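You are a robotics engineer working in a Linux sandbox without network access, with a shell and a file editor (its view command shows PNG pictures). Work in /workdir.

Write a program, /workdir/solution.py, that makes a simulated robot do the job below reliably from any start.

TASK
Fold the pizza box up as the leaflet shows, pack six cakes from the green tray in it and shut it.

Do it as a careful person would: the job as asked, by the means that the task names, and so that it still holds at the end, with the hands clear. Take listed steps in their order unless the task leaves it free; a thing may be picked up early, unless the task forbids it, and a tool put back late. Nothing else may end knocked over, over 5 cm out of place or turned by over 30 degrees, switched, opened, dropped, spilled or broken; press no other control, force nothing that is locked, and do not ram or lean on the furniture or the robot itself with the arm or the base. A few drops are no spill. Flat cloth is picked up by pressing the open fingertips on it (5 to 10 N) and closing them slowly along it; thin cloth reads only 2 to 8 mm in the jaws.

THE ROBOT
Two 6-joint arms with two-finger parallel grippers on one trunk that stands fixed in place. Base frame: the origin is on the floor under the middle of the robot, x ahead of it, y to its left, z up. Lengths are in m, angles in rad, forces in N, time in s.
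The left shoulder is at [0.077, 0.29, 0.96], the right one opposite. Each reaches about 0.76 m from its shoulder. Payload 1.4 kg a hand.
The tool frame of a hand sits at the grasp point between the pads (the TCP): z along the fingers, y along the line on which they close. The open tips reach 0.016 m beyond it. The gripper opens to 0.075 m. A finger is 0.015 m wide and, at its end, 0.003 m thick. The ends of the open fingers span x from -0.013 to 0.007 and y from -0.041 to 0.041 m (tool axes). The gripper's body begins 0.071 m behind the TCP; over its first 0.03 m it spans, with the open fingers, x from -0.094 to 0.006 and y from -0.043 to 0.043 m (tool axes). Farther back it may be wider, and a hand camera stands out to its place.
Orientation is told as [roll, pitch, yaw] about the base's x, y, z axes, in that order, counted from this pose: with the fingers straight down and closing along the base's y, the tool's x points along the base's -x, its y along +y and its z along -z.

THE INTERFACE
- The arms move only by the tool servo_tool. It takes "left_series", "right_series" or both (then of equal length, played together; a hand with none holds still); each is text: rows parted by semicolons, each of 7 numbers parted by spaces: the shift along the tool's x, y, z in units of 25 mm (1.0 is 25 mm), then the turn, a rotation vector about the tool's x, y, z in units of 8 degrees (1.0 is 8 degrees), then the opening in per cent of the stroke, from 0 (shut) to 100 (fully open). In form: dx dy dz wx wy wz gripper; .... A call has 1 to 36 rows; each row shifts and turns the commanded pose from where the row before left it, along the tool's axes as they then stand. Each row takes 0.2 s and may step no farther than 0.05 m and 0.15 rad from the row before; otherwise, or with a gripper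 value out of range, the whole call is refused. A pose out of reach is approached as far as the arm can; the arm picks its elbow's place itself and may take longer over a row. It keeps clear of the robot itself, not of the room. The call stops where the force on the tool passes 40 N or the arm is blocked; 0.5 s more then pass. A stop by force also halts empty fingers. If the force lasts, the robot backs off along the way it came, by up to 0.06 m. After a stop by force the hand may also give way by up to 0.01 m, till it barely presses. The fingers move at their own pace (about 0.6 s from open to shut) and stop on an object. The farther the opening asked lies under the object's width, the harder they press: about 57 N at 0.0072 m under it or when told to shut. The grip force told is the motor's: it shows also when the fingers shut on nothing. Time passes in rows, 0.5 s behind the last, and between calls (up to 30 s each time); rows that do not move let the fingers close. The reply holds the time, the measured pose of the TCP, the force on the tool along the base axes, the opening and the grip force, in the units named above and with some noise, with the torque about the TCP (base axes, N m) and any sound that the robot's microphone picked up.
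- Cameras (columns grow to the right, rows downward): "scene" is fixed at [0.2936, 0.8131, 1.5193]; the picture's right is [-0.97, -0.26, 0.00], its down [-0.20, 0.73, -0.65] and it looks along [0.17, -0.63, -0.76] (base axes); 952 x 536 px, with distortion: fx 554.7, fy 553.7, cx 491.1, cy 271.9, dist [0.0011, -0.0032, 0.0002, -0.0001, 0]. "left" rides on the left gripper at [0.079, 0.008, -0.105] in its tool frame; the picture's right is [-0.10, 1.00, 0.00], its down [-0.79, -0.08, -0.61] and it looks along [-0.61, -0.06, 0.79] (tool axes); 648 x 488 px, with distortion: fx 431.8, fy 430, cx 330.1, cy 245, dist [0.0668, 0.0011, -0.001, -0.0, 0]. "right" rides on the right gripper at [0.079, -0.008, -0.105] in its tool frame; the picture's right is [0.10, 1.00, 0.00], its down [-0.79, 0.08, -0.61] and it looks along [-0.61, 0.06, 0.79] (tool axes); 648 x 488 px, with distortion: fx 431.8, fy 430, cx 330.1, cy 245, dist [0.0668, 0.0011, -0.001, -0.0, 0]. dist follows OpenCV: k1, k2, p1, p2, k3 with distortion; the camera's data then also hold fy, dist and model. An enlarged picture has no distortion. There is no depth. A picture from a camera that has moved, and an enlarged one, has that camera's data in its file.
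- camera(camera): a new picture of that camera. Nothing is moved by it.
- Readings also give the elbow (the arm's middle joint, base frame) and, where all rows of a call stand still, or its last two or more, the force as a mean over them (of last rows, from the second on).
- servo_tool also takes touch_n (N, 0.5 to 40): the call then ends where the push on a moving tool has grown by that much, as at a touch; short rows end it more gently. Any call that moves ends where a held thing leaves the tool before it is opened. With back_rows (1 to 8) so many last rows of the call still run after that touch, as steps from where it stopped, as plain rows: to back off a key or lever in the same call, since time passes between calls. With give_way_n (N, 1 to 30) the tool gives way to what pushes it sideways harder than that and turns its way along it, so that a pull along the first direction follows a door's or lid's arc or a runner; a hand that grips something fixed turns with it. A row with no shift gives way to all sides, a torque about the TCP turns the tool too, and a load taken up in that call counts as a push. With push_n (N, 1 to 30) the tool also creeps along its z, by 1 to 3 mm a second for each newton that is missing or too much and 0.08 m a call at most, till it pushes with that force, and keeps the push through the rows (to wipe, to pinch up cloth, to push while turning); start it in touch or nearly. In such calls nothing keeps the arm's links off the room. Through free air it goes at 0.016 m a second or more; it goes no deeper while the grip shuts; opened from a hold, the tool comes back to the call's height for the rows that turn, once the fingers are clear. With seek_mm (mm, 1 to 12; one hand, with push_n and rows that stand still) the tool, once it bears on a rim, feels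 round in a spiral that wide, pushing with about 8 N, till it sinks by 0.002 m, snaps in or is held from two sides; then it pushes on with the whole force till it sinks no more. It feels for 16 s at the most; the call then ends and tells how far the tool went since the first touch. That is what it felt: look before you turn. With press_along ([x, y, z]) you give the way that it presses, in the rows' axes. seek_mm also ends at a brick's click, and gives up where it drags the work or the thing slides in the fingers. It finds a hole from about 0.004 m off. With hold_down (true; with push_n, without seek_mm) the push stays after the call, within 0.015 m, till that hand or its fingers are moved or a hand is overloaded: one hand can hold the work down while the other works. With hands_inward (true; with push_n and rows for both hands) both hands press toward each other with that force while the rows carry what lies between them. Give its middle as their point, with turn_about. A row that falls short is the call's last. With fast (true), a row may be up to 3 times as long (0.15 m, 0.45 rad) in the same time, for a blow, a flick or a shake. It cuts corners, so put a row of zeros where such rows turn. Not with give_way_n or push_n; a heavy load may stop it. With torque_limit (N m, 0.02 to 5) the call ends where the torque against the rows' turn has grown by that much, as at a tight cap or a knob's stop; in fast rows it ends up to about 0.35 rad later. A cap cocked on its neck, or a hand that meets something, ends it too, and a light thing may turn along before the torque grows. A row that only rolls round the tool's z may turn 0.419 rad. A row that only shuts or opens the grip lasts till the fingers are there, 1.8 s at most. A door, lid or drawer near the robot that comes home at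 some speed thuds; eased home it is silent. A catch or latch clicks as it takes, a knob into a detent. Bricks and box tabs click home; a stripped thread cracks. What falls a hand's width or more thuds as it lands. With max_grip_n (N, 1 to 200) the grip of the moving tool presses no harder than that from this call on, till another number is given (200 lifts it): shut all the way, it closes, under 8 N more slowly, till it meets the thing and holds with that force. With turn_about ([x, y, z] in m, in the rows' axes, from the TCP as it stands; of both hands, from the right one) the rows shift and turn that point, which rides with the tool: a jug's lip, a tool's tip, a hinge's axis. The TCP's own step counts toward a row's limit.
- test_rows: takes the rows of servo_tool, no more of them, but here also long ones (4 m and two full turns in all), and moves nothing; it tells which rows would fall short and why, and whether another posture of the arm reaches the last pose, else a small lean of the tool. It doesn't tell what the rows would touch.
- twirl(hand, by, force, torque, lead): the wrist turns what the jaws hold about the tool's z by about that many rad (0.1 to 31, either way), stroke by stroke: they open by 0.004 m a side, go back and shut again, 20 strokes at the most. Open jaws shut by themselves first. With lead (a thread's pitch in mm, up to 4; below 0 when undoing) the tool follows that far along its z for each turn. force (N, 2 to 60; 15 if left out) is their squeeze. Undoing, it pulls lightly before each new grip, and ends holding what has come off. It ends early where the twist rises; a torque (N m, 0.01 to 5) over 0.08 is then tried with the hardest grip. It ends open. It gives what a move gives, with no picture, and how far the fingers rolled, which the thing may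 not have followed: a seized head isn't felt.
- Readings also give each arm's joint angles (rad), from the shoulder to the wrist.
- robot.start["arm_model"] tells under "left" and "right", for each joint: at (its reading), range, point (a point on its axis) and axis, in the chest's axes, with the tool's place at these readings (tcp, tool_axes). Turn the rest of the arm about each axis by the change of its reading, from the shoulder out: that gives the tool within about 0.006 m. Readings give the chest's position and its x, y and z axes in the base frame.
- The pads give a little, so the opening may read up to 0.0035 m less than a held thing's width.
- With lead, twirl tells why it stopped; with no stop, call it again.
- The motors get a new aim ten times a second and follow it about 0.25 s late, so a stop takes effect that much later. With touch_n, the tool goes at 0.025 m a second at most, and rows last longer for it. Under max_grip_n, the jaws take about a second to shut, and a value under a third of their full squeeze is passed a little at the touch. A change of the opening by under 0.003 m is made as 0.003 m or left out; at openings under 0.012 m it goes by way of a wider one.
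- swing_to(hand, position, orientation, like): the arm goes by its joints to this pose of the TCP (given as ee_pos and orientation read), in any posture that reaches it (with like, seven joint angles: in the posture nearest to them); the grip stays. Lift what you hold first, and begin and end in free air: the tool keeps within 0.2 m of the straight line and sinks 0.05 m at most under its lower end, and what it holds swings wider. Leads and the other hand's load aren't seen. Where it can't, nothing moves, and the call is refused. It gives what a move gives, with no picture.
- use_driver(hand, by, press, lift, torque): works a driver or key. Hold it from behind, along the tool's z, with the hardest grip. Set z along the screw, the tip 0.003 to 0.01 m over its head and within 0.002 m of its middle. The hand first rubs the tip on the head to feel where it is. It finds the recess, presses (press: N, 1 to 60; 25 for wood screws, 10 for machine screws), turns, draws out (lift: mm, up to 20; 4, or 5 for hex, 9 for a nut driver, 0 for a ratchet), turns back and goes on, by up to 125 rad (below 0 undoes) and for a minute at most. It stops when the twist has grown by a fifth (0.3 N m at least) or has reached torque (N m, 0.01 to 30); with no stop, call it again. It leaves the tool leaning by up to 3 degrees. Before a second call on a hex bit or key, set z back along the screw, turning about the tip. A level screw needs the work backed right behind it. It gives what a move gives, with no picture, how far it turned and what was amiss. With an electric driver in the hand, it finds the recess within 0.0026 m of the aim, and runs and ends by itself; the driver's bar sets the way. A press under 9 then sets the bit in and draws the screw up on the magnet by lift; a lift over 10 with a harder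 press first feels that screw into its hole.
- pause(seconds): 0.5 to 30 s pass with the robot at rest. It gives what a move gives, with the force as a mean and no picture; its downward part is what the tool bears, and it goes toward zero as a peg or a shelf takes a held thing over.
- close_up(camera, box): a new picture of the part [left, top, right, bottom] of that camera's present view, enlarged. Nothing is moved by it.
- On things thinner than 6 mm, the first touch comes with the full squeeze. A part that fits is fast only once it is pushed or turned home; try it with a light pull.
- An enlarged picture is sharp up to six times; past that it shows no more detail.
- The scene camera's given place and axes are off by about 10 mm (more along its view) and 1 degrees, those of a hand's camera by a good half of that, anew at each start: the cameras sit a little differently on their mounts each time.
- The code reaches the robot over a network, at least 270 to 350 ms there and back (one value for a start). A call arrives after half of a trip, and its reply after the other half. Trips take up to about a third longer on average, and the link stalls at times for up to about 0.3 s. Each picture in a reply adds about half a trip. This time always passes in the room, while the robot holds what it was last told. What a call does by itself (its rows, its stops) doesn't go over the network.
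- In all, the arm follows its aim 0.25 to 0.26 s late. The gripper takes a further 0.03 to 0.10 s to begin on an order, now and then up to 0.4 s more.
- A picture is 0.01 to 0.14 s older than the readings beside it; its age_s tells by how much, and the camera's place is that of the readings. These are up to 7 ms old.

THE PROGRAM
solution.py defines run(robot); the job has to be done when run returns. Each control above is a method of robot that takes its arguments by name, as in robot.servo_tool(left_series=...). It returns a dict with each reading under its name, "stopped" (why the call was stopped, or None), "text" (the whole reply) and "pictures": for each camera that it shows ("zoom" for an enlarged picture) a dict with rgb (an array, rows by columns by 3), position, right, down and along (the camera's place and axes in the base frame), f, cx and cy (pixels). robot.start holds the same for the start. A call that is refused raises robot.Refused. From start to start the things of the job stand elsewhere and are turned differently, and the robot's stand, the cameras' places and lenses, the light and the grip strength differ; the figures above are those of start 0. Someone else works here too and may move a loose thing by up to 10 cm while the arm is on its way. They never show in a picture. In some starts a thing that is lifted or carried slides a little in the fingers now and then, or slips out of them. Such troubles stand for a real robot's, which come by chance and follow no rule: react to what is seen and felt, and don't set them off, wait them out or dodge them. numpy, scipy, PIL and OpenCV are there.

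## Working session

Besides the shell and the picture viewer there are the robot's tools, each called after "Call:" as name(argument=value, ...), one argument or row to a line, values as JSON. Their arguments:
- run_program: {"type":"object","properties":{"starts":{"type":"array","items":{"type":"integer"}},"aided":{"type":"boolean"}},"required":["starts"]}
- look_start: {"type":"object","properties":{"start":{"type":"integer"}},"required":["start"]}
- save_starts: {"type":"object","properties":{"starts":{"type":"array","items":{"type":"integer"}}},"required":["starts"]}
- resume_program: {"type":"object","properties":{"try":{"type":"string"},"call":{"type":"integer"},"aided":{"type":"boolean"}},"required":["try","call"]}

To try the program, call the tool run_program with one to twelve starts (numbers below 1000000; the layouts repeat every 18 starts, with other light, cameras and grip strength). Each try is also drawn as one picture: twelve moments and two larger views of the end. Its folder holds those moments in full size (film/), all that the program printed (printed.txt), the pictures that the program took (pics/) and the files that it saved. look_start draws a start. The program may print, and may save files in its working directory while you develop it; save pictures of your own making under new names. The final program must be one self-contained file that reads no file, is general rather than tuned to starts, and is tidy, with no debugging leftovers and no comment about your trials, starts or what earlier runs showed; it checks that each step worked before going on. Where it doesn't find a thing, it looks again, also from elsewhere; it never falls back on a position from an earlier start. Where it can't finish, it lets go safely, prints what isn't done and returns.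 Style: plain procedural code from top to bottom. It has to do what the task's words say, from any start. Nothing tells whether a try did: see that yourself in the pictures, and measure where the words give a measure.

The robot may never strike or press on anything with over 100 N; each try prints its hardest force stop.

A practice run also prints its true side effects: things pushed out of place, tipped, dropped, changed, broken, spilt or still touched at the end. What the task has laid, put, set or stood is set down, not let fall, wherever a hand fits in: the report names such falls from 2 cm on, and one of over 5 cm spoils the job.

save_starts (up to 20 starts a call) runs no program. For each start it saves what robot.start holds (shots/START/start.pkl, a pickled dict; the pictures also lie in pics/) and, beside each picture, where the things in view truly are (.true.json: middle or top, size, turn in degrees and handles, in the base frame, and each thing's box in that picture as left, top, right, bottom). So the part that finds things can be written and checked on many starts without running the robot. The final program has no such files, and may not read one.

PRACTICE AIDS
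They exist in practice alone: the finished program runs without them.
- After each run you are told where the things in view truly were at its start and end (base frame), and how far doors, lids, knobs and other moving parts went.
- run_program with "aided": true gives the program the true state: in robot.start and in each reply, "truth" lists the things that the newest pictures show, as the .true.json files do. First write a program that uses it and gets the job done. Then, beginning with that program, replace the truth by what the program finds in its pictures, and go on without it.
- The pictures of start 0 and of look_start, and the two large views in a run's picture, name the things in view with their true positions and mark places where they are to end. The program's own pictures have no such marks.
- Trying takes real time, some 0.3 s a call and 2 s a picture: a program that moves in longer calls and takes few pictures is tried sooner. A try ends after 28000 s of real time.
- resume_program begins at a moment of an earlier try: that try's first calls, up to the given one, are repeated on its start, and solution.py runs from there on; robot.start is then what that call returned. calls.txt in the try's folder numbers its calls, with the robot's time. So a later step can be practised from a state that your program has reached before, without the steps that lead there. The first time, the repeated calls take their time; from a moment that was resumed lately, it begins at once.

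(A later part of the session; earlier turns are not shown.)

Call:
run_program(
  starts=[17,14,3,13,0,1,8,9],
  aided=true,
)

```text
start 17: the program ran to its end; ended at 478 s after 185 calls; force stops 0; side effects: none; picture: runs/076_start17/film.png
truly, at the start (base frame, m): pizza box middle [0.348, 0.176, 0.741], turned -9.0 degrees; cake middle [0.471, -0.21, 0.758], turned 103.0 degrees; pizza box inside top [0.348, 0.177, 0.743], turned -9.0 degrees; cake middle [0.453, -0.132, 0.758], turned 103.0 degrees; cake middle [0.318, -0.245, 0.758], turned 103.0 degrees; cake middle [0.394, -0.228, 0.758], turned 103.0 degrees; cake middle [0.301, -0.167, 0.758], turned 103.0 degrees; cake middle [0.377, -0.15, 0.758], turned 103.0 degrees; pizza box wall top middle [0.327, 0.041, 0.741], turned to -0.0 degrees (shut 90.0, open 0.0); pizza box inner wall middle [0.323, 0.013, 0.741], turned to -0.0 degrees (shut 90.0, open 0.0); pizza box front wall middle [0.332, 0.07, 0.741], turned to -0.0 degrees (shut 90.0, open 0.0); pizza box left front ear middle [0.206, 0.089, 0.741], turned to -0.0 degrees (shut 90.0, open 0.0); pizza box left side middle [0.222, 0.195, 0.741], turned to 0.0 degrees (shut 90.0, open 0.0); pizza box right front ear middle [0.457, 0.05, 0.741], turned to -0.0 degrees (shut 90.0, open 0.0); green tray middle [0.386, -0.189, 0.747], turned 103.0 degrees; pizza box right side middle [0.474, 0.156, 0.741], turned to 0.0 degrees (shut 90.0, open 0.0)
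truly, at the end (base frame, m): pizza box middle [0.391, 0.25, 0.741], turned 13.0 degrees; cake middle [0.471, -0.21, 0.758], turned 103.0 degrees; pizza box inside top [0.39, 0.252, 0.743], turned 13.0 degrees; cake middle [0.453, -0.132, 0.758], turned 103.0 degrees; cake middle [0.318, -0.245, 0.758], turned 103.0 degrees; cake middle [0.394, -0.228, 0.758], turned 103.0 degrees; cake middle [0.301, -0.167, 0.758], turned 103.0 degrees; cake middle [0.377, -0.15, 0.758], turned 103.0 degrees; pizza box left lid wing middle [0.229, 0.431, 0.742], turned to 1.3 degrees (shut 90.0, open 0.0); pizza box lid flap middle [0.322, 0.549, 0.742], turned to 0.3 degrees (shut 90.0, open 0.0); pizza box lid middle [0.344, 0.454, 0.742], turned to -0.1 degrees (shut 90.0, open 0.0); pizza box left back ear middle [0.256, 0.328, 0.765], turned to -11.2 degrees (shut 90.0, open 0.0); pizza box back wall middle [0.367, 0.355, 0.742], turned to 0.1 degrees (shut 90.0, open 0.0); green tray middle [0.386, -0.189, 0.747], turned 103.0 degrees; pizza box right lid wing middle [0.457, 0.484, 0.742], turned to 1.4 degrees (shut 90.0, open 0.0); pizza box left side middle [0.285, 0.226, 0.766], turned to 74.7 degrees (shut 90.0, open 0.0)
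truly, parts that move: pizza box wall top turns from 90 (shut) to 0 (open) degrees: -0 at the start, -0 to 0.2 on the way, 0.2 at the end; pizza box inner wall turns from 90 (shut) to 0 (open) degrees: -0 at the start, -0 to -0 on the way, 0 at the end; pizza box front wall turns from 90 (shut) to 0 (open) degrees: -0 at the start, -0 to 3 on the way, 0.1 at the end; pizza box left front ear turns from 90 (shut) to 0 (open) degrees: -0 at the start, -26.3 to 0.7 on the way, -11.2 at the end; pizza box left side turns from 90 (shut) to 0 (open) degrees: 0 at the start, 0 to 146.6 on the way, 74.7 at the end; pizza box right front ear turns from 90 (shut) to 0 (open) degrees: -0 at the start, -0 to 0.1 on the way, 0.1 at the end; pizza box right side turns from 90 (shut) to 0 (open) degrees: 0 at the start, 0 to 28.6 on the way, 7.7 at the end; pizza box back wall turns from 90 (shut) to 0 (open) degrees: -0 at the start, -0 to 8.3 on the way, 0.1 at the end
fold up the sides ['AGAIN folding the near side', 'AGAIN folding the near side', 'TROUBLE the box is not where it was', 'AGAIN folding the near side', 'TROUBLE final folding the near side'] 5

start 14: the program ran to its end; ended at 1155 s after 463 calls; force stops 0; side effects: none; picture: runs/076_start14/film.png
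truly, at the start (base frame, m): pizza box middle [0.398, 0.276, 0.741], turned -9.0 degrees; cake middle [0.426, -0.203, 0.758], turned 89.0 degrees; pizza box inside top [0.398, 0.277, 0.743], turned -9.0 degrees; cake middle [0.504, -0.205, 0.758], turned 89.0 degrees; cake middle [0.428, -0.123, 0.758], turned 89.0 degrees; cake middle [0.35, -0.121, 0.758], turned 89.0 degrees; cake middle [0.348, -0.201, 0.758], turned 89.0 degrees; cake middle [0.506, -0.125, 0.758], turned 89.0 degrees; pizza box inner wall middle [0.371, 0.113, 0.741], turned to -0.0 degrees (shut 90.0, open 0.0); pizza box wall top middle [0.376, 0.141, 0.741], turned to -0.0 degrees (shut 90.0, open 0.0); green tray middle [0.427, -0.163, 0.747], turned 89.0 degrees; pizza box front wall middle [0.381, 0.17, 0.741], turned to -0.0 degrees (shut 90.0, open 0.0); pizza box left front ear middle [0.255, 0.19, 0.741], turned to -0.0 degrees (shut 90.0, open 0.0); pizza box right front ear middle [0.506, 0.149, 0.741], turned to -0.0 degrees (shut 90.0, open 0.0); pizza box left side middle [0.273, 0.296, 0.741], turned to 0.0 degrees (shut 90.0, open 0.0); pizza box right side middle [0.524, 0.255, 0.741], turned to 0.0 degrees (shut 90.0, open 0.0)
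truly, at the end (base frame, m): pizza box middle [0.419, 0.245, 0.742], turned -2.0 degrees; cake middle [0.426, -0.203, 0.758], turned 89.0 degrees; pizza box inside top [0.419, 0.247, 0.743], turned -2.0 degrees; cake middle [0.504, -0.205, 0.758], turned 89.0 degrees; cake middle [0.428, -0.123, 0.758], turned 89.0 degrees; cake middle [0.35, -0.121, 0.758], turned 89.0 degrees; cake middle [0.348, -0.201, 0.758], turned 89.0 degrees; cake middle [0.506, -0.125, 0.758], turned 89.0 degrees; pizza box left lid wing middle [0.309, 0.461, 0.742], turned to 1.0 degrees (shut 90.0, open 0.0); pizza box left back ear middle [0.314, 0.355, 0.767], turned to -8.0 degrees (shut 90.0, open 0.0); pizza box lid middle [0.425, 0.455, 0.741], turned to 0.0 degrees (shut 90.0, open 0.0); pizza box lid flap middle [0.428, 0.552, 0.742], turned to 0.5 degrees (shut 90.0, open 0.0); pizza box back wall middle [0.422, 0.353, 0.742], turned to -0.0 degrees (shut 90.0, open 0.0); pizza box left side middle [0.315, 0.248, 0.767], turned to 84.7 degrees (shut 90.0, open 0.0); green tray middle [0.427, -0.163, 0.747], turned 89.0 degrees; pizza box right lid wing middle [0.542, 0.454, 0.742], turned to 0.9 degrees (shut 90.0, open 0.0)
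truly, parts that move: pizza box inner wall turns from 90 (shut) to 0 (open) degrees: -0 at the start, -0 to 110.8 on the way, 57.2 at the end; pizza box wall top turns from 90 (shut) to 0 (open) degrees: -0 at the start, -0.4 to 97.2 on the way, 52.9 at the end; pizza box front wall turns from 90 (shut) to 0 (open) degrees: -0 at the start, -1.6 to 92.1 on the way, 51.5 at the end; pizza box left front ear turns from 90 (shut) to 0 (open) degrees: -0 at the start, -25.4 to 139.4 on the way, 83.2 at the end; pizza box right front ear turns from 90 (shut) to 0 (open) degrees: -0 at the start, -16.9 to 139.4 on the way, 85.7 at the end; pizza box left side turns from 90 (shut) to 0 (open) degrees: 0 at the start, 0 to 145.5 on the way, 84.7 at the end; pizza box right side turns from 90 (shut) to 0 (open) degrees: 0 at the start, 0 to 148.8 on the way, 88 at the end; pizza box left back ear turns from 90 (shut) to 0 (open) degrees: 0 at the start, -10.3 to 0 on the way, -8 at the end
raise the front wall and roll it over ['AGAIN folding the far side', 'AGAIN rolling over the front wall', 'AGAIN rolling over the front wall', 'AGAIN rolling over the front wall', 'TROUBLE final rolling over the front wall'] 5

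start 3: the program ran to its end; ended at 996 s after 393 calls; force stops 0; side effects: none; picture: runs/076_start3/film.png
truly, at the start (base frame, m): pizza box middle [0.435, 0.186, 0.741], turned 6.0 degrees; cake middle [0.452, -0.251, 0.758], turned -1.0 degrees; pizza box inside top [0.435, 0.188, 0.743], turned 6.0 degrees; cake middle [0.454, -0.173, 0.758], turned -1.0 degrees; cake middle [0.376, -0.093, 0.758], turned -1.0 degrees; cake middle [0.374, -0.171, 0.758], turned -1.0 degrees; cake middle [0.372, -0.249, 0.758], turned -1.0 degrees; cake middle [0.456, -0.095, 0.758], turned -1.0 degrees; green tray middle [0.414, -0.172, 0.747], turned -1.0 degrees; pizza box left front ear middle [0.32, 0.066, 0.741], turned to -0.0 degrees (shut 90.0, open 0.0); pizza box left side middle [0.308, 0.173, 0.741], turned to 0.0 degrees (shut 90.0, open 0.0); pizza box front wall middle [0.446, 0.08, 0.741], turned to -0.0 degrees (shut 90.0, open 0.0); pizza box wall top middle [0.449, 0.051, 0.741], turned to -0.0 degrees (shut 90.0, open 0.0); pizza box left back ear middle [0.297, 0.279, 0.741], turned to 0.0 degrees (shut 90.0, open 0.0); pizza box inner wall middle [0.452, 0.023, 0.741], turned to -0.0 degrees (shut 90.0, open 0.0); pizza box back wall middle [0.424, 0.293, 0.741], turned to -0.0 degrees (shut 90.0, open 0.0)
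truly, at the end (base frame, m): pizza box middle [0.366, 0.214, 0.741], turned 13.0 degrees; cake middle [0.452, -0.251, 0.758], turned -1.0 degrees; pizza box inside top [0.366, 0.215, 0.743], turned 13.0 degrees; cake middle [0.454, -0.173, 0.758], turned -1.0 degrees; cake middle [0.376, -0.093, 0.758], turned -1.0 degrees; cake middle [0.374, -0.171, 0.758], turned -1.0 degrees; cake middle [0.372, -0.249, 0.758], turned -1.0 degrees; cake middle [0.456, -0.095, 0.758], turned -1.0 degrees; pizza box lid flap middle [0.297, 0.512, 0.742], turned to 0.1 degrees (shut 90.0, open 0.0); pizza box left lid wing middle [0.204, 0.394, 0.742], turned to 0.9 degrees (shut 90.0, open 0.0); pizza box lid middle [0.319, 0.417, 0.742], turned to -0.0 degrees (shut 90.0, open 0.0); pizza box left back ear middle [0.23, 0.289, 0.766], turned to -25.5 degrees (shut 90.0, open 0.0); pizza box right lid wing middle [0.432, 0.447, 0.742], turned to 0.9 degrees (shut 90.0, open 0.0); pizza box back wall middle [0.342, 0.318, 0.742], turned to 0.0 degrees (shut 90.0, open 0.0); green tray middle [0.414, -0.172, 0.747], turned -1.0 degrees; pizza box right back ear middle [0.456, 0.344, 0.762], turned to -7.8 degrees (shut 90.0, open 0.0)
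truly, parts that move: pizza box left front ear turns from 90 (shut) to 0 (open) degrees: -0 at the start, -69.8 to 139 on the way, 81 at the end; pizza box left side turns from 90 (shut) to 0 (open) degrees: 0 at the start, 0 to 158.5 on the way, 85.3 at the end; pizza box front wall turns from 90 (shut) to 0 (open) degrees: -0 at the start, -2.4 to 40.5 on the way, 6.7 at the end; pizza box wall top turns from 90 (shut) to 0 (open) degrees: -0 at the start, -0.2 to 0.6 on the way, 0.2 at the end; pizza box left back ear turns from 90 (shut) to 0 (open) degrees: 0 at the start, -34.8 to 0.3 on the way, -25.5 at the end; pizza box inner wall turns from 90 (shut) to 0 (open) degrees: -0 at the start, -0 to 1.3 on the way, 0.4 at the end; pizza box back wall turns from 90 (shut) to 0 (open) degrees: -0 at the start, -1.7 to 8.9 on the way, 0 at the end; pizza box right side turns from 90 (shut) to 0 (open) degrees: 0 at the start, 0 to 146.9 on the way, 61.1 at the end
raise the front wall and roll it over ['AGAIN folding the near front ear', 'AGAIN rolling over the front wall', 'AGAIN rolling over the front wall', 'AGAIN rolling over the front wall', 'TROUBLE final rolling over the front wall'] 5

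start 13: the program ran to its end; ended at 1788 s after 663 calls; force stops 0; side effects: none; picture: runs/076_start13/film.png
truly, at the start (base frame, m): pizza box middle [0.354, 0.139, 0.741], turned -16.0 degrees; cake middle [0.415, -0.194, 0.758], turned 158.0 degrees; pizza box inside top [0.355, 0.141, 0.743], turned -16.0 degrees; cake middle [0.312, -0.238, 0.758], turned 158.0 degrees; cake middle [0.358, -0.34, 0.758], turned 158.0 degrees; cake middle [0.387, -0.267, 0.758], turned 158.0 degrees; cake middle [0.284, -0.31, 0.758], turned 158.0 degrees; cake middle [0.341, -0.165, 0.758], turned 158.0 degrees; pizza box wall top middle [0.316, 0.008, 0.741], turned to -0.0 degrees (shut 90.0, open 0.0); pizza box front wall middle [0.324, 0.036, 0.741], turned to -0.0 degrees (shut 90.0, open 0.0); pizza box inner wall middle [0.308, -0.019, 0.741], turned to -0.0 degrees (shut 90.0, open 0.0); green tray middle [0.35, -0.252, 0.747], turned 158.0 degrees; pizza box left front ear middle [0.202, 0.072, 0.741], turned to -0.0 degrees (shut 90.0, open 0.0); pizza box left side middle [0.232, 0.175, 0.741], turned to 0.0 degrees (shut 90.0, open 0.0); pizza box right front ear middle [0.446, 0.0, 0.741], turned to -0.0 degrees (shut 90.0, open 0.0); pizza box right side middle [0.476, 0.104, 0.741], turned to 0.0 degrees (shut 90.0, open 0.0)
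truly, at the end (base frame, m): green tray middle [0.35, -0.252, 0.747], turned 158.0 degrees; pizza box left back ear middle [0.338, 0.182, 0.767], turned to 89.4 degrees (shut 90.0, open 0.0); pizza box back wall middle [0.41, 0.196, 0.767], turned to 87.5 degrees (shut 90.0, open 0.0)
truly, parts that move: pizza box wall top turns from 90 (shut) to 0 (open) degrees: -0 at the start, -0.2 to 90 on the way, 74.2 at the end; pizza box front wall turns from 90 (shut) to 0 (open) degrees: -0 at the start, -5 to 92.7 on the way, 89.7 at the end; pizza box inner wall turns from 90 (shut) to 0 (open) degrees: -0 at the start, -0 to 111.1 on the way, 104.7 at the end; pizza box left front ear turns from 90 (shut) to 0 (open) degrees: -0 at the start, -42 to 139.1 on the way, 89.6 at the end; pizza box left side turns from 90 (shut) to 0 (open) degrees: 0 at the start, 0 to 150.6 on the way, 89.3 at the end; pizza box right front ear turns from 90 (shut) to 0 (open) degrees: -0 at the start, -28.9 to 132.8 on the way, 89.6 at the end; pizza box right side turns from 90 (shut) to 0 (open) degrees: 0 at the start, 0 to 147.4 on the way, 89.3 at the end; pizza box back wall turns from 90 (shut) to 0 (open) degrees: -0 at the start, -2.8 to 90.5 on the way, 87.5 at the end
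DONE ['AGAIN folding the far side', 'AGAIN folding the near front ear', 'AGAIN folding the near wing'] 3

start 0: the program ran to its end; ended at 1753 s after 674 calls; force stops 0; side effects: none; picture: runs/076_start0/film.png
truly, at the start (base frame, m): pizza box middle [0.414, 0.237, 0.741], turned -29.0 degrees; cake middle [0.389, -0.087, 0.758], turned 24.0 degrees; pizza box inside top [0.415, 0.238, 0.743], turned -29.0 degrees; cake middle [0.421, -0.158, 0.758], turned 24.0 degrees; cake middle [0.526, -0.197, 0.758], turned 24.0 degrees; cake middle [0.462, -0.054, 0.758], turned 24.0 degrees; cake middle [0.494, -0.125, 0.758], turned 24.0 degrees; cake middle [0.453, -0.229, 0.758], turned 24.0 degrees; pizza box wall top middle [0.347, 0.118, 0.741], turned to -0.0 degrees (shut 90.0, open 0.0); pizza box front wall middle [0.362, 0.143, 0.741], turned to -0.0 degrees (shut 90.0, open 0.0); pizza box inner wall middle [0.334, 0.093, 0.741], turned to -0.0 degrees (shut 90.0, open 0.0); pizza box left front ear middle [0.25, 0.205, 0.741], turned to -0.0 degrees (shut 90.0, open 0.0); pizza box left side middle [0.303, 0.299, 0.741], turned to 0.0 degrees (shut 90.0, open 0.0); pizza box right front ear middle [0.472, 0.081, 0.741], turned to -0.0 degrees (shut 90.0, open 0.0); pizza box right side middle [0.525, 0.175, 0.741], turned to 0.0 degrees (shut 90.0, open 0.0); pizza box back wall middle [0.466, 0.33, 0.741], turned to -0.0 degrees (shut 90.0, open 0.0)
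truly, at the end (base frame, m): pizza box middle [0.419, 0.139, 0.741], turned 75.0 degrees; cake middle [0.394, 0.228, 0.757], turned 80.0 degrees; pizza box inside top [0.418, 0.14, 0.743], turned 75.0 degrees; cake middle [0.371, 0.176, 0.757], turned 63.0 degrees; cake middle [0.361, 0.077, 0.757], turned -8.0 degrees; cake middle [0.417, 0.058, 0.757], turned 50.0 degrees; cake middle [0.453, -0.229, 0.758], turned 24.0 degrees; cake middle [0.526, -0.197, 0.758], turned 24.0 degrees; pizza box lid middle [0.259, 0.183, 0.825], turned to 45.3 degrees (shut 90.0, open 0.0); pizza box right back ear middle [0.365, 0.237, 0.774], turned to 90.5 degrees (shut 90.0, open 0.0); pizza box right side middle [0.447, 0.244, 0.766], turned to 75.0 degrees (shut 90.0, open 0.0); green tray middle [0.457, -0.142, 0.747], turned 24.0 degrees; pizza box back wall middle [0.317, 0.167, 0.749], turned to 17.2 degrees (shut 90.0, open 0.0); pizza box left lid wing middle [0.25, 0.086, 0.837], turned to 92.9 degrees (shut 90.0, open 0.0)
truly, parts that move: pizza box wall top turns from 90 (shut) to 0 (open) degrees: -0 at the start, -0.2 to 79.7 on the way, 44.4 at the end; pizza box front wall turns from 90 (shut) to 0 (open) degrees: -0 at the start, -5.1 to 92.3 on the way, 28.8 at the end; pizza box inner wall turns from 90 (shut) to 0 (open) degrees: -0 at the start, -0 to 117.5 on the way, 64.4 at the end; pizza box left front ear turns from 90 (shut) to 0 (open) degrees: -0 at the start, -34.2 to 139.4 on the way, 82.7 at the end; pizza box left side turns from 90 (shut) to 0 (open) degrees: 0 at the start, 0 to 158.3 on the way, 75.7 at the end; pizza box right front ear turns from 90 (shut) to 0 (open) degrees: -0 at the start, -22.1 to 126.7 on the way, 75 at the end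; pizza box right side turns from 90 (shut) to 0 (open) degrees: 0 at the start, 0 to 144.7 on the way, 75 at the end; pizza box back wall turns from 90 (shut) to 0 (open) degrees: -0 at the start, -1.7 to 68.2 on the way, 17.2 at the end
pack the cakes ['AGAIN folding the far side', 'AGAIN folding the near front ear', 'TROUBLE the front wall is not in the fingers', 'TROUBLE the front wall is not in the fingers', 'TROUBLE the front wall is not in the fingers', 'TROUBLE the front wall is not in the fingers', 'AGAIN packing the cakes', 'AGAIN packing the cakes'] 11

start 1: the program ran to its end; ended at 1228 s after 486 calls; force stops 0; side effects: none; picture: runs/076_start1/film.png
truly, at the start (base frame, m): pizza box middle [0.507, 0.235, 0.741], turned 19.0 degrees; cake middle [0.546, -0.131, 0.758], turned -91.0 degrees; pizza box inside top [0.506, 0.236, 0.743], turned 19.0 degrees; cake middle [0.623, -0.212, 0.758], turned -91.0 degrees; cake middle [0.467, -0.21, 0.758], turned -91.0 degrees; cake middle [0.624, -0.132, 0.758], turned -91.0 degrees; cake middle [0.468, -0.13, 0.758], turned -91.0 degrees; cake middle [0.545, -0.211, 0.758], turned -91.0 degrees; pizza box left side middle [0.387, 0.192, 0.741], turned to 0.0 degrees (shut 90.0, open 0.0); pizza box left front ear middle [0.423, 0.091, 0.741], turned to -0.0 degrees (shut 90.0, open 0.0); pizza box left back ear middle [0.351, 0.293, 0.741], turned to 0.0 degrees (shut 90.0, open 0.0); green tray middle [0.545, -0.171, 0.747], turned -91.0 degrees; pizza box front wall middle [0.542, 0.133, 0.741], turned to -0.0 degrees (shut 90.0, open 0.0); pizza box wall top middle [0.552, 0.106, 0.741], turned to -0.0 degrees (shut 90.0, open 0.0); pizza box back wall middle [0.471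, 0.336, 0.741], turned to -0.0 degrees (shut 90.0, open 0.0); pizza box left lid wing middle [0.326, 0.396, 0.741], turned to 0.0 degrees (shut 90.0, open 0.0)
truly, at the end (base frame, m): pizza box middle [0.406, 0.215, 0.742], turned 21.0 degrees; cake middle [0.546, -0.131, 0.758], turned -91.0 degrees; pizza box inside top [0.406, 0.217, 0.743], turned 21.0 degrees; cake middle [0.623, -0.212, 0.758], turned -91.0 degrees; cake middle [0.467, -0.21, 0.758], turned -91.0 degrees; cake middle [0.624, -0.132, 0.758], turned -91.0 degrees; cake middle [0.468, -0.13, 0.758], turned -91.0 degrees; cake middle [0.545, -0.211, 0.758], turned -91.0 degrees; pizza box lid flap middle [0.296, 0.502, 0.742], turned to 0.4 degrees (shut 90.0, open 0.0); pizza box lid middle [0.331, 0.411, 0.741], turned to 0.0 degrees (shut 90.0, open 0.0); pizza box right lid wing middle [0.439, 0.456, 0.742], turned to 1.0 degrees (shut 90.0, open 0.0); pizza box back wall middle [0.368, 0.316, 0.742], turned to -0.0 degrees (shut 90.0, open 0.0); pizza box right back ear middle [0.475, 0.356, 0.764], turned to -7.4 degrees (shut 90.0, open 0.0); pizza box left side middle [0.31, 0.178, 0.767], turned to 86.5 degrees (shut 90.0, open 0.0); pizza box right side middle [0.51, 0.255, 0.765], turned to 68.6 degrees (shut 90.0, open 0.0); green tray middle [0.545, -0.171, 0.747], turned -91.0 degrees
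truly, parts that move: pizza box left side turns from 90 (shut) to 0 (open) degrees: 0 at the start, -0.1 to 154.6 on the way, 86.5 at the end; pizza box left front ear turns from 90 (shut) to 0 (open) degrees: -0 at the start, -55.6 to 138.8 on the way, 82.6 at the end; pizza box left back ear turns from 90 (shut) to 0 (open) degrees: 0 at the start, -33.5 to 0.1 on the way, -26.2 at the end; pizza box front wall turns from 90 (shut) to 0 (open) degrees: -0 at the start, -2.9 to 92.7 on the way, 13.1 at the end; pizza box wall top turns from 90 (shut) to 0 (open) degrees: -0 at the start, -0.3 to 72.3 on the way, 33.9 at the end; pizza box back wall turns from 90 (shut) to 0 (open) degrees: -0 at the start, -1.8 to 8 on the way, -0 at the end; pizza box left lid wing turns from 90 (shut) to 0 (open) degrees: 0 at the start, 0 to 0.1 on the way, 0.1 at the end; pizza box inner wall turns from 90 (shut) to 0 (open) degrees: -0 at the start, -0 to 121.4 on the way, 30.1 at the end
raise the front wall and roll it over ['AGAIN folding the near side', 'AGAIN folding the far side', 'AGAIN folding the near front ear', 'AGAIN rolling over the front wall', 'AGAIN rolling over the front wall', 'AGAIN rolling over the front wall', 'TROUBLE final rolling over the front wall'] 7

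start 8: the program ran to its end; ended at 1822 s after 684 calls; force stops 0; side effects: none; picture: runs/076_start8/film.png
truly, at the start (base frame, m): pizza box middle [0.434, 0.252, 0.741], turned 27.0 degrees; cake middle [0.398, -0.003, 0.758], turned 121.0 degrees; pizza box inside top [0.434, 0.253, 0.743], turned 27.0 degrees; cake middle [0.264, -0.083, 0.758], turned 121.0 degrees; cake middle [0.372, -0.112, 0.758], turned 121.0 degrees; cake middle [0.439, -0.072, 0.758], turned 121.0 degrees; cake middle [0.331, -0.043, 0.758], turned 121.0 degrees; cake middle [0.305, -0.152, 0.758], turned 121.0 degrees; pizza box left side middle [0.321, 0.195, 0.741], turned to 0.0 degrees (shut 90.0, open 0.0); green tray middle [0.351, -0.077, 0.747], turned 121.0 degrees; pizza box left front ear middle [0.369, 0.099, 0.741], turned to -0.0 degrees (shut 90.0, open 0.0); pizza box left back ear middle [0.273, 0.291, 0.741], turned to 0.0 degrees (shut 90.0, open 0.0); pizza box front wall middle [0.482, 0.156, 0.741], turned to -0.0 degrees (shut 90.0, open 0.0); pizza box wall top middle [0.495, 0.13, 0.741], turned to -0.0 degrees (shut 90.0, open 0.0); pizza box back wall middle [0.386, 0.348, 0.741], turned to -0.0 degrees (shut 90.0, open 0.0); pizza box inner wall middle [0.508, 0.105, 0.741], turned to -0.0 degrees (shut 90.0, open 0.0)
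truly, at the end (base frame, m): pizza box middle [0.378, 0.207, 0.741], turned -1.0 degrees; cake middle [0.425, 0.238, 0.757], turned 117.0 degrees; pizza box inside top [0.378, 0.209, 0.743], turned -1.0 degrees; cake middle [0.37, 0.24, 0.757], turned 161.0 degrees; cake middle [0.312, 0.243, 0.757], turned 133.0 degrees; cake middle [0.432, 0.161, 0.757], turned 163.0 degrees; cake middle [0.293, -0.163, 0.758], turned 129.0 degrees; cake middle [0.244, -0.101, 0.758], turned 129.0 degrees; pizza box lid flap middle [0.382, 0.361, 0.925], turned to 61.9 degrees (shut 90.0, open 0.0); pizza box left lid wing middle [0.285, 0.34, 0.845], turned to 90.8 degrees (shut 90.0, open 0.0); pizza box lid middle [0.382, 0.356, 0.837], turned to 49.7 degrees (shut 90.0, open 0.0); pizza box left back ear middle [0.3, 0.29, 0.773], turned to 84.8 degrees (shut 90.0, open 0.0); pizza box right lid wing middle [0.477, 0.335, 0.845], turned to 92.2 degrees (shut 90.0, open 0.0); pizza box back wall middle [0.381, 0.312, 0.752], turned to 24.7 degrees (shut 90.0, open 0.0); pizza box left side middle [0.27, 0.209, 0.766], turned to 75.0 degrees (shut 90.0, open 0.0); pizza box right back ear middle [0.457, 0.281, 0.771], turned to 94.3 degrees (shut 90.0, open 0.0)
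truly, parts that move: pizza box left side turns from 90 (shut) to 0 (open) degrees: 0 at the start, 0 to 148.3 on the way, 75 at the end; pizza box left front ear turns from 90 (shut) to 0 (open) degrees: -0 at the start, -33 to 138.2 on the way, 71.7 at the end; pizza box left back ear turns from 90 (shut) to 0 (open) degrees: 0 at the start, -33 to 156 on the way, 84.8 at the end; pizza box front wall turns from 90 (shut) to 0 (open) degrees: -0 at the start, -3 to 93.2 on the way, 15.5 at the end; pizza box wall top turns from 90 (shut) to 0 (open) degrees: -0 at the start, -0.2 to 81 on the way, 37.2 at the end; pizza box back wall turns from 90 (shut) to 0 (open) degrees: -0 at the start, -1.8 to 71.8 on the way, 24.7 at the end; pizza box inner wall turns from 90 (shut) to 0 (open) degrees: -0 at the start, -0 to 121.7 on the way, 57.9 at the end; pizza box right side turns from 90 (shut) to 0 (open) degrees: 0 at the start, 0 to 145.5 on the way, 82.2 at the end
pack the cakes ['AGAIN folding the near side', 'AGAIN folding the near side', 'AGAIN folding the near side', 'TROUBLE the front wall is not in the fingers', 'TROUBLE the front wall is not in the fingers', 'TROUBLE the cake is not where it was', 'AGAIN packing the cakes', 'TROUBLE the cake is not where it was'] 12

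start 9: the program ran to its end; ended at 1131 s after 441 calls; force stops 0; side effects: none; picture: runs/076_start9/film.png
truly, at the start (base frame, m): pizza box middle [0.457, 0.042, 0.741], turned -20.0 degrees; cake middle [0.406, -0.223, 0.758], turned -116.0 degrees; pizza box inside top [0.458, 0.044, 0.743], turned -20.0 degrees; cake middle [0.547, -0.29, 0.758], turned -116.0 degrees; cake middle [0.442, -0.329, 0.758], turned -116.0 degrees; cake middle [0.513, -0.363, 0.758], turned -116.0 degrees; cake middle [0.477, -0.257, 0.758], turned -116.0 degrees; cake middle [0.372, -0.295, 0.758], turned -116.0 degrees; pizza box left front ear middle [0.3, -0.014, 0.741], turned to -0.0 degrees (shut 90.0, open 0.0); pizza box left side middle [0.338, 0.086, 0.741], turned to 0.0 degrees (shut 90.0, open 0.0); pizza box front wall middle [0.42, -0.059, 0.741], turned to -0.0 degrees (shut 90.0, open 0.0); pizza box wall top middle [0.409, -0.086, 0.741], turned to -0.0 degrees (shut 90.0, open 0.0); pizza box inner wall middle [0.4, -0.112, 0.741], turned to -0.0 degrees (shut 90.0, open 0.0); pizza box left back ear middle [0.375, 0.186, 0.741], turned to 0.0 degrees (shut 90.0, open 0.0); green tray middle [0.459, -0.293, 0.747], turned -116.0 degrees; pizza box back wall middle [0.494, 0.143, 0.741], turned to -0.0 degrees (shut 90.0, open 0.0)
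truly, at the end (base frame, m): pizza box middle [0.376, 0.28, 0.742], turned 1.0 degrees; cake middle [0.406, -0.223, 0.758], turned -116.0 degrees; pizza box inside top [0.376, 0.282, 0.743], turned 1.0 degrees; cake middle [0.547, -0.29, 0.758], turned -116.0 degrees; cake middle [0.442, -0.329, 0.758], turned -116.0 degrees; cake middle [0.513, -0.363, 0.758], turned -116.0 degrees; cake middle [0.477, -0.257, 0.758], turned -116.0 degrees; cake middle [0.372, -0.295, 0.758], turned -116.0 degrees; pizza box lid middle [0.374, 0.49, 0.741], turned to 0.1 degrees (shut 90.0, open 0.0); pizza box back wall middle [0.375, 0.388, 0.742], turned to -0.1 degrees (shut 90.0, open 0.0); green tray middle [0.459, -0.293, 0.747], turned -116.0 degrees; pizza box left side middle [0.271, 0.279, 0.767], turned to 82.5 degrees (shut 90.0, open 0.0); pizza box right back ear middle [0.485, 0.388, 0.766], turned to -8.0 degrees (shut 90.0, open 0.0); pizza box right lid wing middle [0.49, 0.494, 0.742], turned to 1.0 degrees (shut 90.0, open 0.0); pizza box left front ear middle [0.301, 0.197, 0.771], turned to 82.5 degrees (shut 90.0, open 0.0); pizza box right side middle [0.482, 0.282, 0.767], turned to 79.5 degrees (shut 90.0, open 0.0)
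truly, parts that move: pizza box left front ear turns from 90 (shut) to 0 (open) degrees: -0 at the start, -30.1 to 139.1 on the way, 82.5 at the end; pizza box left side turns from 90 (shut) to 0 (open) degrees: 0 at the start, 0 to 147.6 on the way, 82.5 at the end; pizza box front wall turns from 90 (shut) to 0 (open) degrees: -0 at the start, -6.5 to 96.5 on the way, 12.9 at the end; pizza box wall top turns from 90 (shut) to 0 (open) degrees: -0 at the start, -0.3 to 82.9 on the way, 39.5 at the end; pizza box inner wall turns from 90 (shut) to 0 (open) degrees: -0 at the start, -0 to 13.3 on the way, 0.6 at the end; pizza box left back ear turns from 90 (shut) to 0 (open) degrees: 0 at the start, -12.6 to 0.2 on the way, -12.3 at the end; pizza box back wall turns from 90 (shut) to 0 (open) degrees: -0 at the start, -1.8 to 8.5 on the way, -0.1 at the end; pizza box right side turns from 90 (shut) to 0 (open) degrees: 0 at the start, 0 to 144.7 on the way, 79.5 at the end
raise the front wall and roll it over ['AGAIN rolling over the front wall', 'AGAIN rolling over the front wall', 'AGAIN rolling over the front wall', 'TROUBLE final rolling over the front wall'] 4
```

```bash
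cd /workdir; cut -c1-210 runs/076_start3/dbg.txt | head -150
```

```text
calibrated left 8 8 1.0 [ -0.  -8.   5.   4. -21. -55.   0.  -0.   3.  -0.  -4.   0. -10.  -4.  -4.]
calibrated right 7 7 0.99 [ -1.   8. -18. -21. -13. -34.  -5.  -0.   3.  -2.  -6.   4.  -3.   4.   0.]
bearings box [433. 186.   6.] edge 0.234 gauge [-2.  0.  0.]
  cakes 6 of 6 [(4, -3), (4, -1), (2, -3), (2, -1), (2, -2), (1, -3)] in []
=== bring [390. 220.  14.] 0.093 -> 0.009 try 0 t=82 call 35 real 102 cpu 14
plan 0.63 left [0.0] room70/112 m0.29 | hold [ 20 -20] lean31 m0.33 apart94 card14 F-10
  look 0.84 [94, 158] err [2.2 0.4 0.6] [0.6 1.3 2. ] [ 1.5 -0.4  1. ]
dragged to [390. 220.  14.] t=107 box 402,220,11/0  | [-97 196   6] d[6 2 3] r[ 0 -1  0] F[ 4 -3  7] g0 | [-19  22   3] d[ 2 -1  0] r[ 0 -1 -1] F[-1 -3  7] g0
dragged to [390. 220.  14.] t=108 box 400,222,11/0  | [-102  196    6] d[2 2 3] r[ 0 -2  0] F[2 0 6] g0 | [-21  25   3] d[0 1 0] r[0 0 0] F[ 1 -4  6] g0
locate () [0.95]
  seen [401. 222.  12.] err [2.8 0.4 0.7] 
=== folding the near side try 0 t=131 call 54 real 161 cpu 18
plan 0.43 left [-0.015, 1.0, 0.0, -1.0] room59/70 m0.26 | hold [-119  -35] lean15 m0.32 apart61 card22 F-18
  look 0.95 [92, 133] err [2.1 0.2 0.9] [1.3 0.4 0.7] [ 1.  -0.7 -0.9]
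table [266   1] F[1 7] t=154 
edge [254   0] F[6 2] t=156 
carried [215 136] F[9 2] t=162 box 385,219,11/31 FS=5 NS=31 FW=3 BW=9
broken r254
locate ('near side',) [0.96]
  seen [400. 223.  12.] err [2.  0.6 0.6] NS 10/9
=== folding the far side try 0 t=181 call 72 real 202 cpu 22
plan 0.38 right [-0.045, -1.0, -24.0, -1.0] room38/68 m0.18 | hold [119 -10] lean15 m0.56 apart63 card16 F-18
  look 0.86 [22, 136] err [2.1 1.4 0.7] [0.9 0.2 0.2] [ 1.3 -1.5 -0.6]
table [267   1] F[0 8] t=207 box 400,222,11/0 FS=-0 NS=9 FW=1 BW=0
edge [252  -1] F[8 2] t=209 
carried [208 133] F[3 1] t=214 box 413,225,12/29 FS=29 NS=24 BW=8
broken r246
locate ('far side',) [0.94]
  seen [401. 221.  12.] err [ 2.9 -1.  -0.2] FS 7/8
=== folding the near side try 0 t=234 call 91 real 248 cpu 25
plan 0.39 right [-0.045, -1.0, -24.0] room39/78 m0.27 | hold [ 55 -10] lean30 m0.63 apart54 card15 F-18
  look 0.87 [90, 151] err [ 2.8  1.  -0.3] [ 1.2  1.2 -1.2] [ 1.8 -1.4 -0.7]
table [61  1] F[-1  9] t=260 box 400,222,12/0 NS=12 FS=8 BW=0
dwell [-38  27] F[ 5 13] t=267 NS=147 NFE=-27
dwell [-40  25] F[ 5 13] t=269 NS=150 NFE=-38
reached 156 F15 [-43  19] F[ 3 10] t=270 NFE=-70 NS=158
off [15 38] F[-2  0] t=273 NS=89 NFE=-35
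locate ('near side',) [0.86]
  seen [403. 222.  12.] err [ 5.1 -0.3 -0.3] NS 91/89 NFE 0/-35 NBE 0/-35
=== folding the far side try 0 t=289 call 111 real 294 cpu 30
plan 0.32 left [0.015, -1.0, -12.0] room51/63 m0.34 | hold [-55 -60] lean42 m0.94 apart92 card10 F-12
  look 0.77 [146, 200] err [ 6.3 -0.5 -0.4] [ 1.4 -0.5 -1.7] [ 3.2 -0.3  0.3]
table [59 -1] F[0 7] t=312 
dwell [-43  25] F[ 6 12] t=319 box 395,225,14/0 FS=145 FBE=-22
reached 151 F15 [-43  24] F[ 7 12] t=320 FS=147 FBE=-28
off [18 41] F[-5  0] t=323 FS=83 FBE=-11 FFE=-11
locate ('far side',) [0.79]
  seen [399. 224.  15.] err [ 4.3 -1.7  1.1] FS 83/83 FFE 0/-11 NFE 0/-35 FBE 0/-11 NBE 0/-35
=== folding the near front ear try 0 t=341 call 129 real 339 cpu 34
plan 0.40 left ['near front ear', 0.0, 140.0, 0.0] room56/82 m0.50 | hold [  30 -170] lean40 m0.24 apart76 card13 F-15
  look 0.70 [97, 246] err [ 3.6 -2.1  0.2] [-0.2  0.1 -1.6] [1.9 1.3 1.1]
grip t=361 box 396,226,14/0 NFE=-27 NS=82 NBE=-35 | [-109 -114   26] d[-8 -2  0] r[0 2 0] F[0 1 1] g0
peak t=366  | [-77 -51  27] d[2 1 1] r[0 0 0] F[ 1 -1  0] g0 | [  26 -170   -1] d[-7 -1 -4] r[0 2 0] F[-2 -1 17] g0
locate ('near side', 'near front ear') [0.84]
  seen [401. 226.  15.] err [6.4 0.3 0.7] NS 82/82 FFE 0/-11 NFE -5/-27 FBE 0/-11 NBE 0/-35
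=== folding the near front ear try 1 t=407 call 153 real 400 cpu 37
AGAIN folding the near front ear
plan 0.40 left ['near front ear', 0.0, 140.0, 0.0] room39/81 m0.44 | hold [  30 -170] lean40 m0.23 apart86 card13 F-15
  look 0.67 [87, 246] err [ 5.7 -0.7  0.5] [-1.1 -0.2 -1.5] [1.1 1.4 1.8]
grip t=428 box 396,226,14/1 NFE=-5 | [-112 -113   26] d[-4 -1  1] r[0 1 0] F[-3  1  5] g2
peak t=433 box 396,226,14/0 NFE=139 FW=-1 | [-85 -51  30] d[-2  2  1] r[ 1  1 -1] F[ 0 -2 -1] g2 | [  27 -171    0] d[-4 -2 -3] r[-1  1  0] F[-1  0 18] g0
locate ('near side', 'near front ear') [0.86]
  seen [401. 227.  15.] err [6.4 0.  0.6] NS 84/84 FFE 0/-11 NFE 83/83 FBE 0/-11 NBE 0/-35
=== folding the far front ear try 0 t=473 call 177 real 484 cpu 40
plan 0.39 left ['far front ear', 12.0, 140.0, 0.0] room48/49 m0.12 | hold [ -70 -170] lean21 m0.55 apart86 card14 F-18
  look 0.77 [58, 68] err [ 4.7 -0.1  0.6] [ 1.6 -0.6  0.1] [ 0.4 -0.5 -2.1]
grip t=498 box 396,227,14/0 FFE=12 NFE=83 NS=84 | [  96 -117   28] d[0 2 0] r[0 0 0] F[ 3  0 -1] g2
peak t=503 box 399,227,14/1 FFE=135 FS=81 FW=-2 | [ 78 -55  31] d[ 0 -9  1] r[-1  0  5] F[-1 -1  0] g2 | [ -71 -172   -1] d[-3 -2 -4] r[-1  0  0] F[-1 -1 22] g0
locate ('far side', 'far front ear') [0.87]
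  seen [402. 226.  14.] err [ 5.1 -0.7 -0.2] FS 79/81 FFE 82/80 FBE 0/-11 NBE 0/-35
=== folding the front wall try 0 t=544 call 201 real 557 cpu 42
plan 0.38 left ['near', 0.055, 1.0, -30.0] room44/112 m0.33 | hold [  0 -99] lean40 m0.15 apart90 card13 F-15
  look 0.80 [209, 203] err [ 3.9 -2.3 -1. ] [ 0.9 -0.9 -0.6] [ 2.6 -0.1  0.1]
grip t=565 box 399,227,14/0 FW=-0 NBE=-14 FFE=80 | [-106   59   29] d[-2  4 -3] r[0 1 1] F[0 0 2] g2
tipped t=569 box 404,208,14/41 FW=40 BW=-2 | [-106    7  114] d[-1  4  2] r[0 0 1] F[-2  4  0] g2
locate ('front wall',) [0.84]
  seen [405. 227.  14.] err [ 7.8 -0.6  1.2] FW 78/8 FBE 0/-11 NBE 0/-25
=== rolling over the front wall try 0 t=589 call 219 real 601 cpu 46
plan 0.38 right [-0.03, 1.0, 36.0] room46/135 m0.26 | hold [ 0 40] lean30 m0.83 apart72 card15 F-18
  look 0.78 [240, 137] err [6.4 0.9 1.8] [2.1 0.4 0.2] [ 1.  -0.7  1.9]
roll 30 [  3 102] F[2 0] t=612 box 399,227,13/0 BW=0 FW=8
roll 30 [-12 104] F[2 0] t=613 NBE=-25
roll 30 [-34  92] F[3 1] t=615 
roll 30 [-40  65] F[4 0] t=617 
roll 30 [-31  34] F[1 1] t=618 
roll 30 [10 88] F[-3 -1] t=620 
roll 30 [-23  67] F[3 0] t=622 
roll 36 [-21  33] F[2 1] t=624 NS=86
roll 56 [-11   7] F[0 1] t=625 
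roll 56 [-11   7] F[-4  3] t=627 
roll 41 [-11   6] F[-1  5] t=629 FW=6
roll 26 [-14   6] F[0 2] t=630 
roll 14 [-7  6] F[-3  2] t=632 
shut t=640 box 399,227,14/0 NFE=87 | [-32 -81  15] d[-2 -3 -4] r[-1  0  0] F[ 1 -1  0] g5
plan 0.00 right [] room55/74 m0.66 | hold [ 70 -77] lean30 m0.48 apart47 card17 F-18
slipped clicks 0 t=656 box 389,227,14/0 FW=8 NFE=83 FS=40 FBE=-3
slipped clicks 0 t=660 
slipped clicks 0 t=664 
slipped clicks 0 t=668 
locate ('front wall',) [0.65 0.72 0.67 0.67]
  seen [389. 219.  13.] err [ 9.2 -3.3  0.8] FW 10/8 FS 79/61 FFE 90/79 NFE 90/83 FBE 0/-8 NBE 0/-25
=== rolling over the front wall try 1 t=685 call 261 real 690 cpu 57
AGAIN rolling over the front wall
plan 0.39 right [-0.03, 1.0, 30.0] room38/123 m0.21 | hold [ 0 40] lean30 m0.86 apart61 card15 F-18
  look 0.70 [190, 149] err [ 8.5 -3.4  0.6] [ 2.1 -0.7 -0.7] [ 2.1 -0.1  1. ]
roll 30 [58 78] F[ 0 -2] t=710 box 381,222,12/0 FS=61 FBE=-8
roll 30 [-14 104] F[ 4 -1] t=712 
roll 30 [-34  93] F[3 0] t=713 
roll 30 [-40  68] F[2 0] t=715 
roll 30 [-33  39] F[4 0] t=716 NFE=81
roll 30 [ 8 88] F[-2  0] t=718 
roll 30 [-22  69] F[4 0] t=720 
roll 36 [-21  36] F[4 0] t=722 
roll 54 [-13  11] F[-2  0] t=723 
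roll 54 [-13   6] F[-2  2] t=725 
roll 42 [-13   5] F[-1  6] t=727 FW=6
roll 26 [-7  3] F[-1  3] t=729 FW=-0
roll 16 [-6  5] F[-2  2] t=731 FW=2
shut t=739 NFE=82 FW=7 | [-34 -81  12] d[-4 -3 -7] r[-1  1  0] F[1 2 0] g4
plan 0.00 right [] room34/87 m0.78 | hold [ 70 -77] lean30 m0.51 apart49 card17 F-18
slipped clicks 0 t=755 box 371,222,14/0 FS=40 FBE=-3
slipped clicks 0 t=759 box 371,221,14/0 NFE=79
slipped clicks 0 t=764 NFE=81
slipped clicks 0 t=768 
locate ('front wall',) [0.64 0.71 0.65 0.69]
  seen [370. 215.  13.] err [ 7.1 -1.8  0.1] FW 73/7 FS 79/61 FFE 90/79 NFE 90/81 FBE 0/-8 NBE 0/-25
=== rolling over the front wall try 2 t=784 call 303 real 805 cpu 69
AGAIN rolling over the front wall
plan 0.39 right [0.0, 1.0, 36.0] room39/44 m0.31 | hold [50 40] lean31 m0.73 apart66 card18 F-18
  look 0.70 [230, 100] err [ 5.7 -1.2  0.2] [ 1.6 -0.1  0.8] [ 2.7 -2.4  0.9]
roll 30 [ 8 99] F[2 0] t=809 box 365,216,13/0 FS=61 FBE=-8
roll 30 [-13 106] F[2 0] t=811 
roll 30 [-34  92] F[4 0] t=813 
roll 30 [-40  66] F[ 3 -1] t=814 box 366,216,13/0 
roll 30 [-31  34] F[4 1] t=816 
roll 30 [ 9 88] F[-3 -1] t=818 
roll 30 [-23  65] F[4 0] t=820 
roll 37 [-21  34] F[1 0] t=821 
roll 55 [-11   7] F[-2  1] t=823 
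roll 55 [-11   6] F[-2  4] t=825 
roll 42 [-11   4] F[2 7] t=827 
roll 26 [-13   4] F[2 4] t=828 
roll 16 [-8  5] F[1 3] t=830 
shut t=838  | [ -5 -83  10] d[-5 -5 -9] r[-1  1  0] F[2 1 0] g4
plan 0.00 right [] room45/73 m0.72 | hold [ 70 -77] lean21 m0.21 apart50 card16 F-18
slipped clicks 0 t=855 box 366,215,13/0 FS=55 FBE=-6
slipped clicks 0 t=859 
slipped clicks 0 t=863 
slipped clicks 0 t=867 
locate ('front wall',) [0.7  0.74 0.72 0.73]
```

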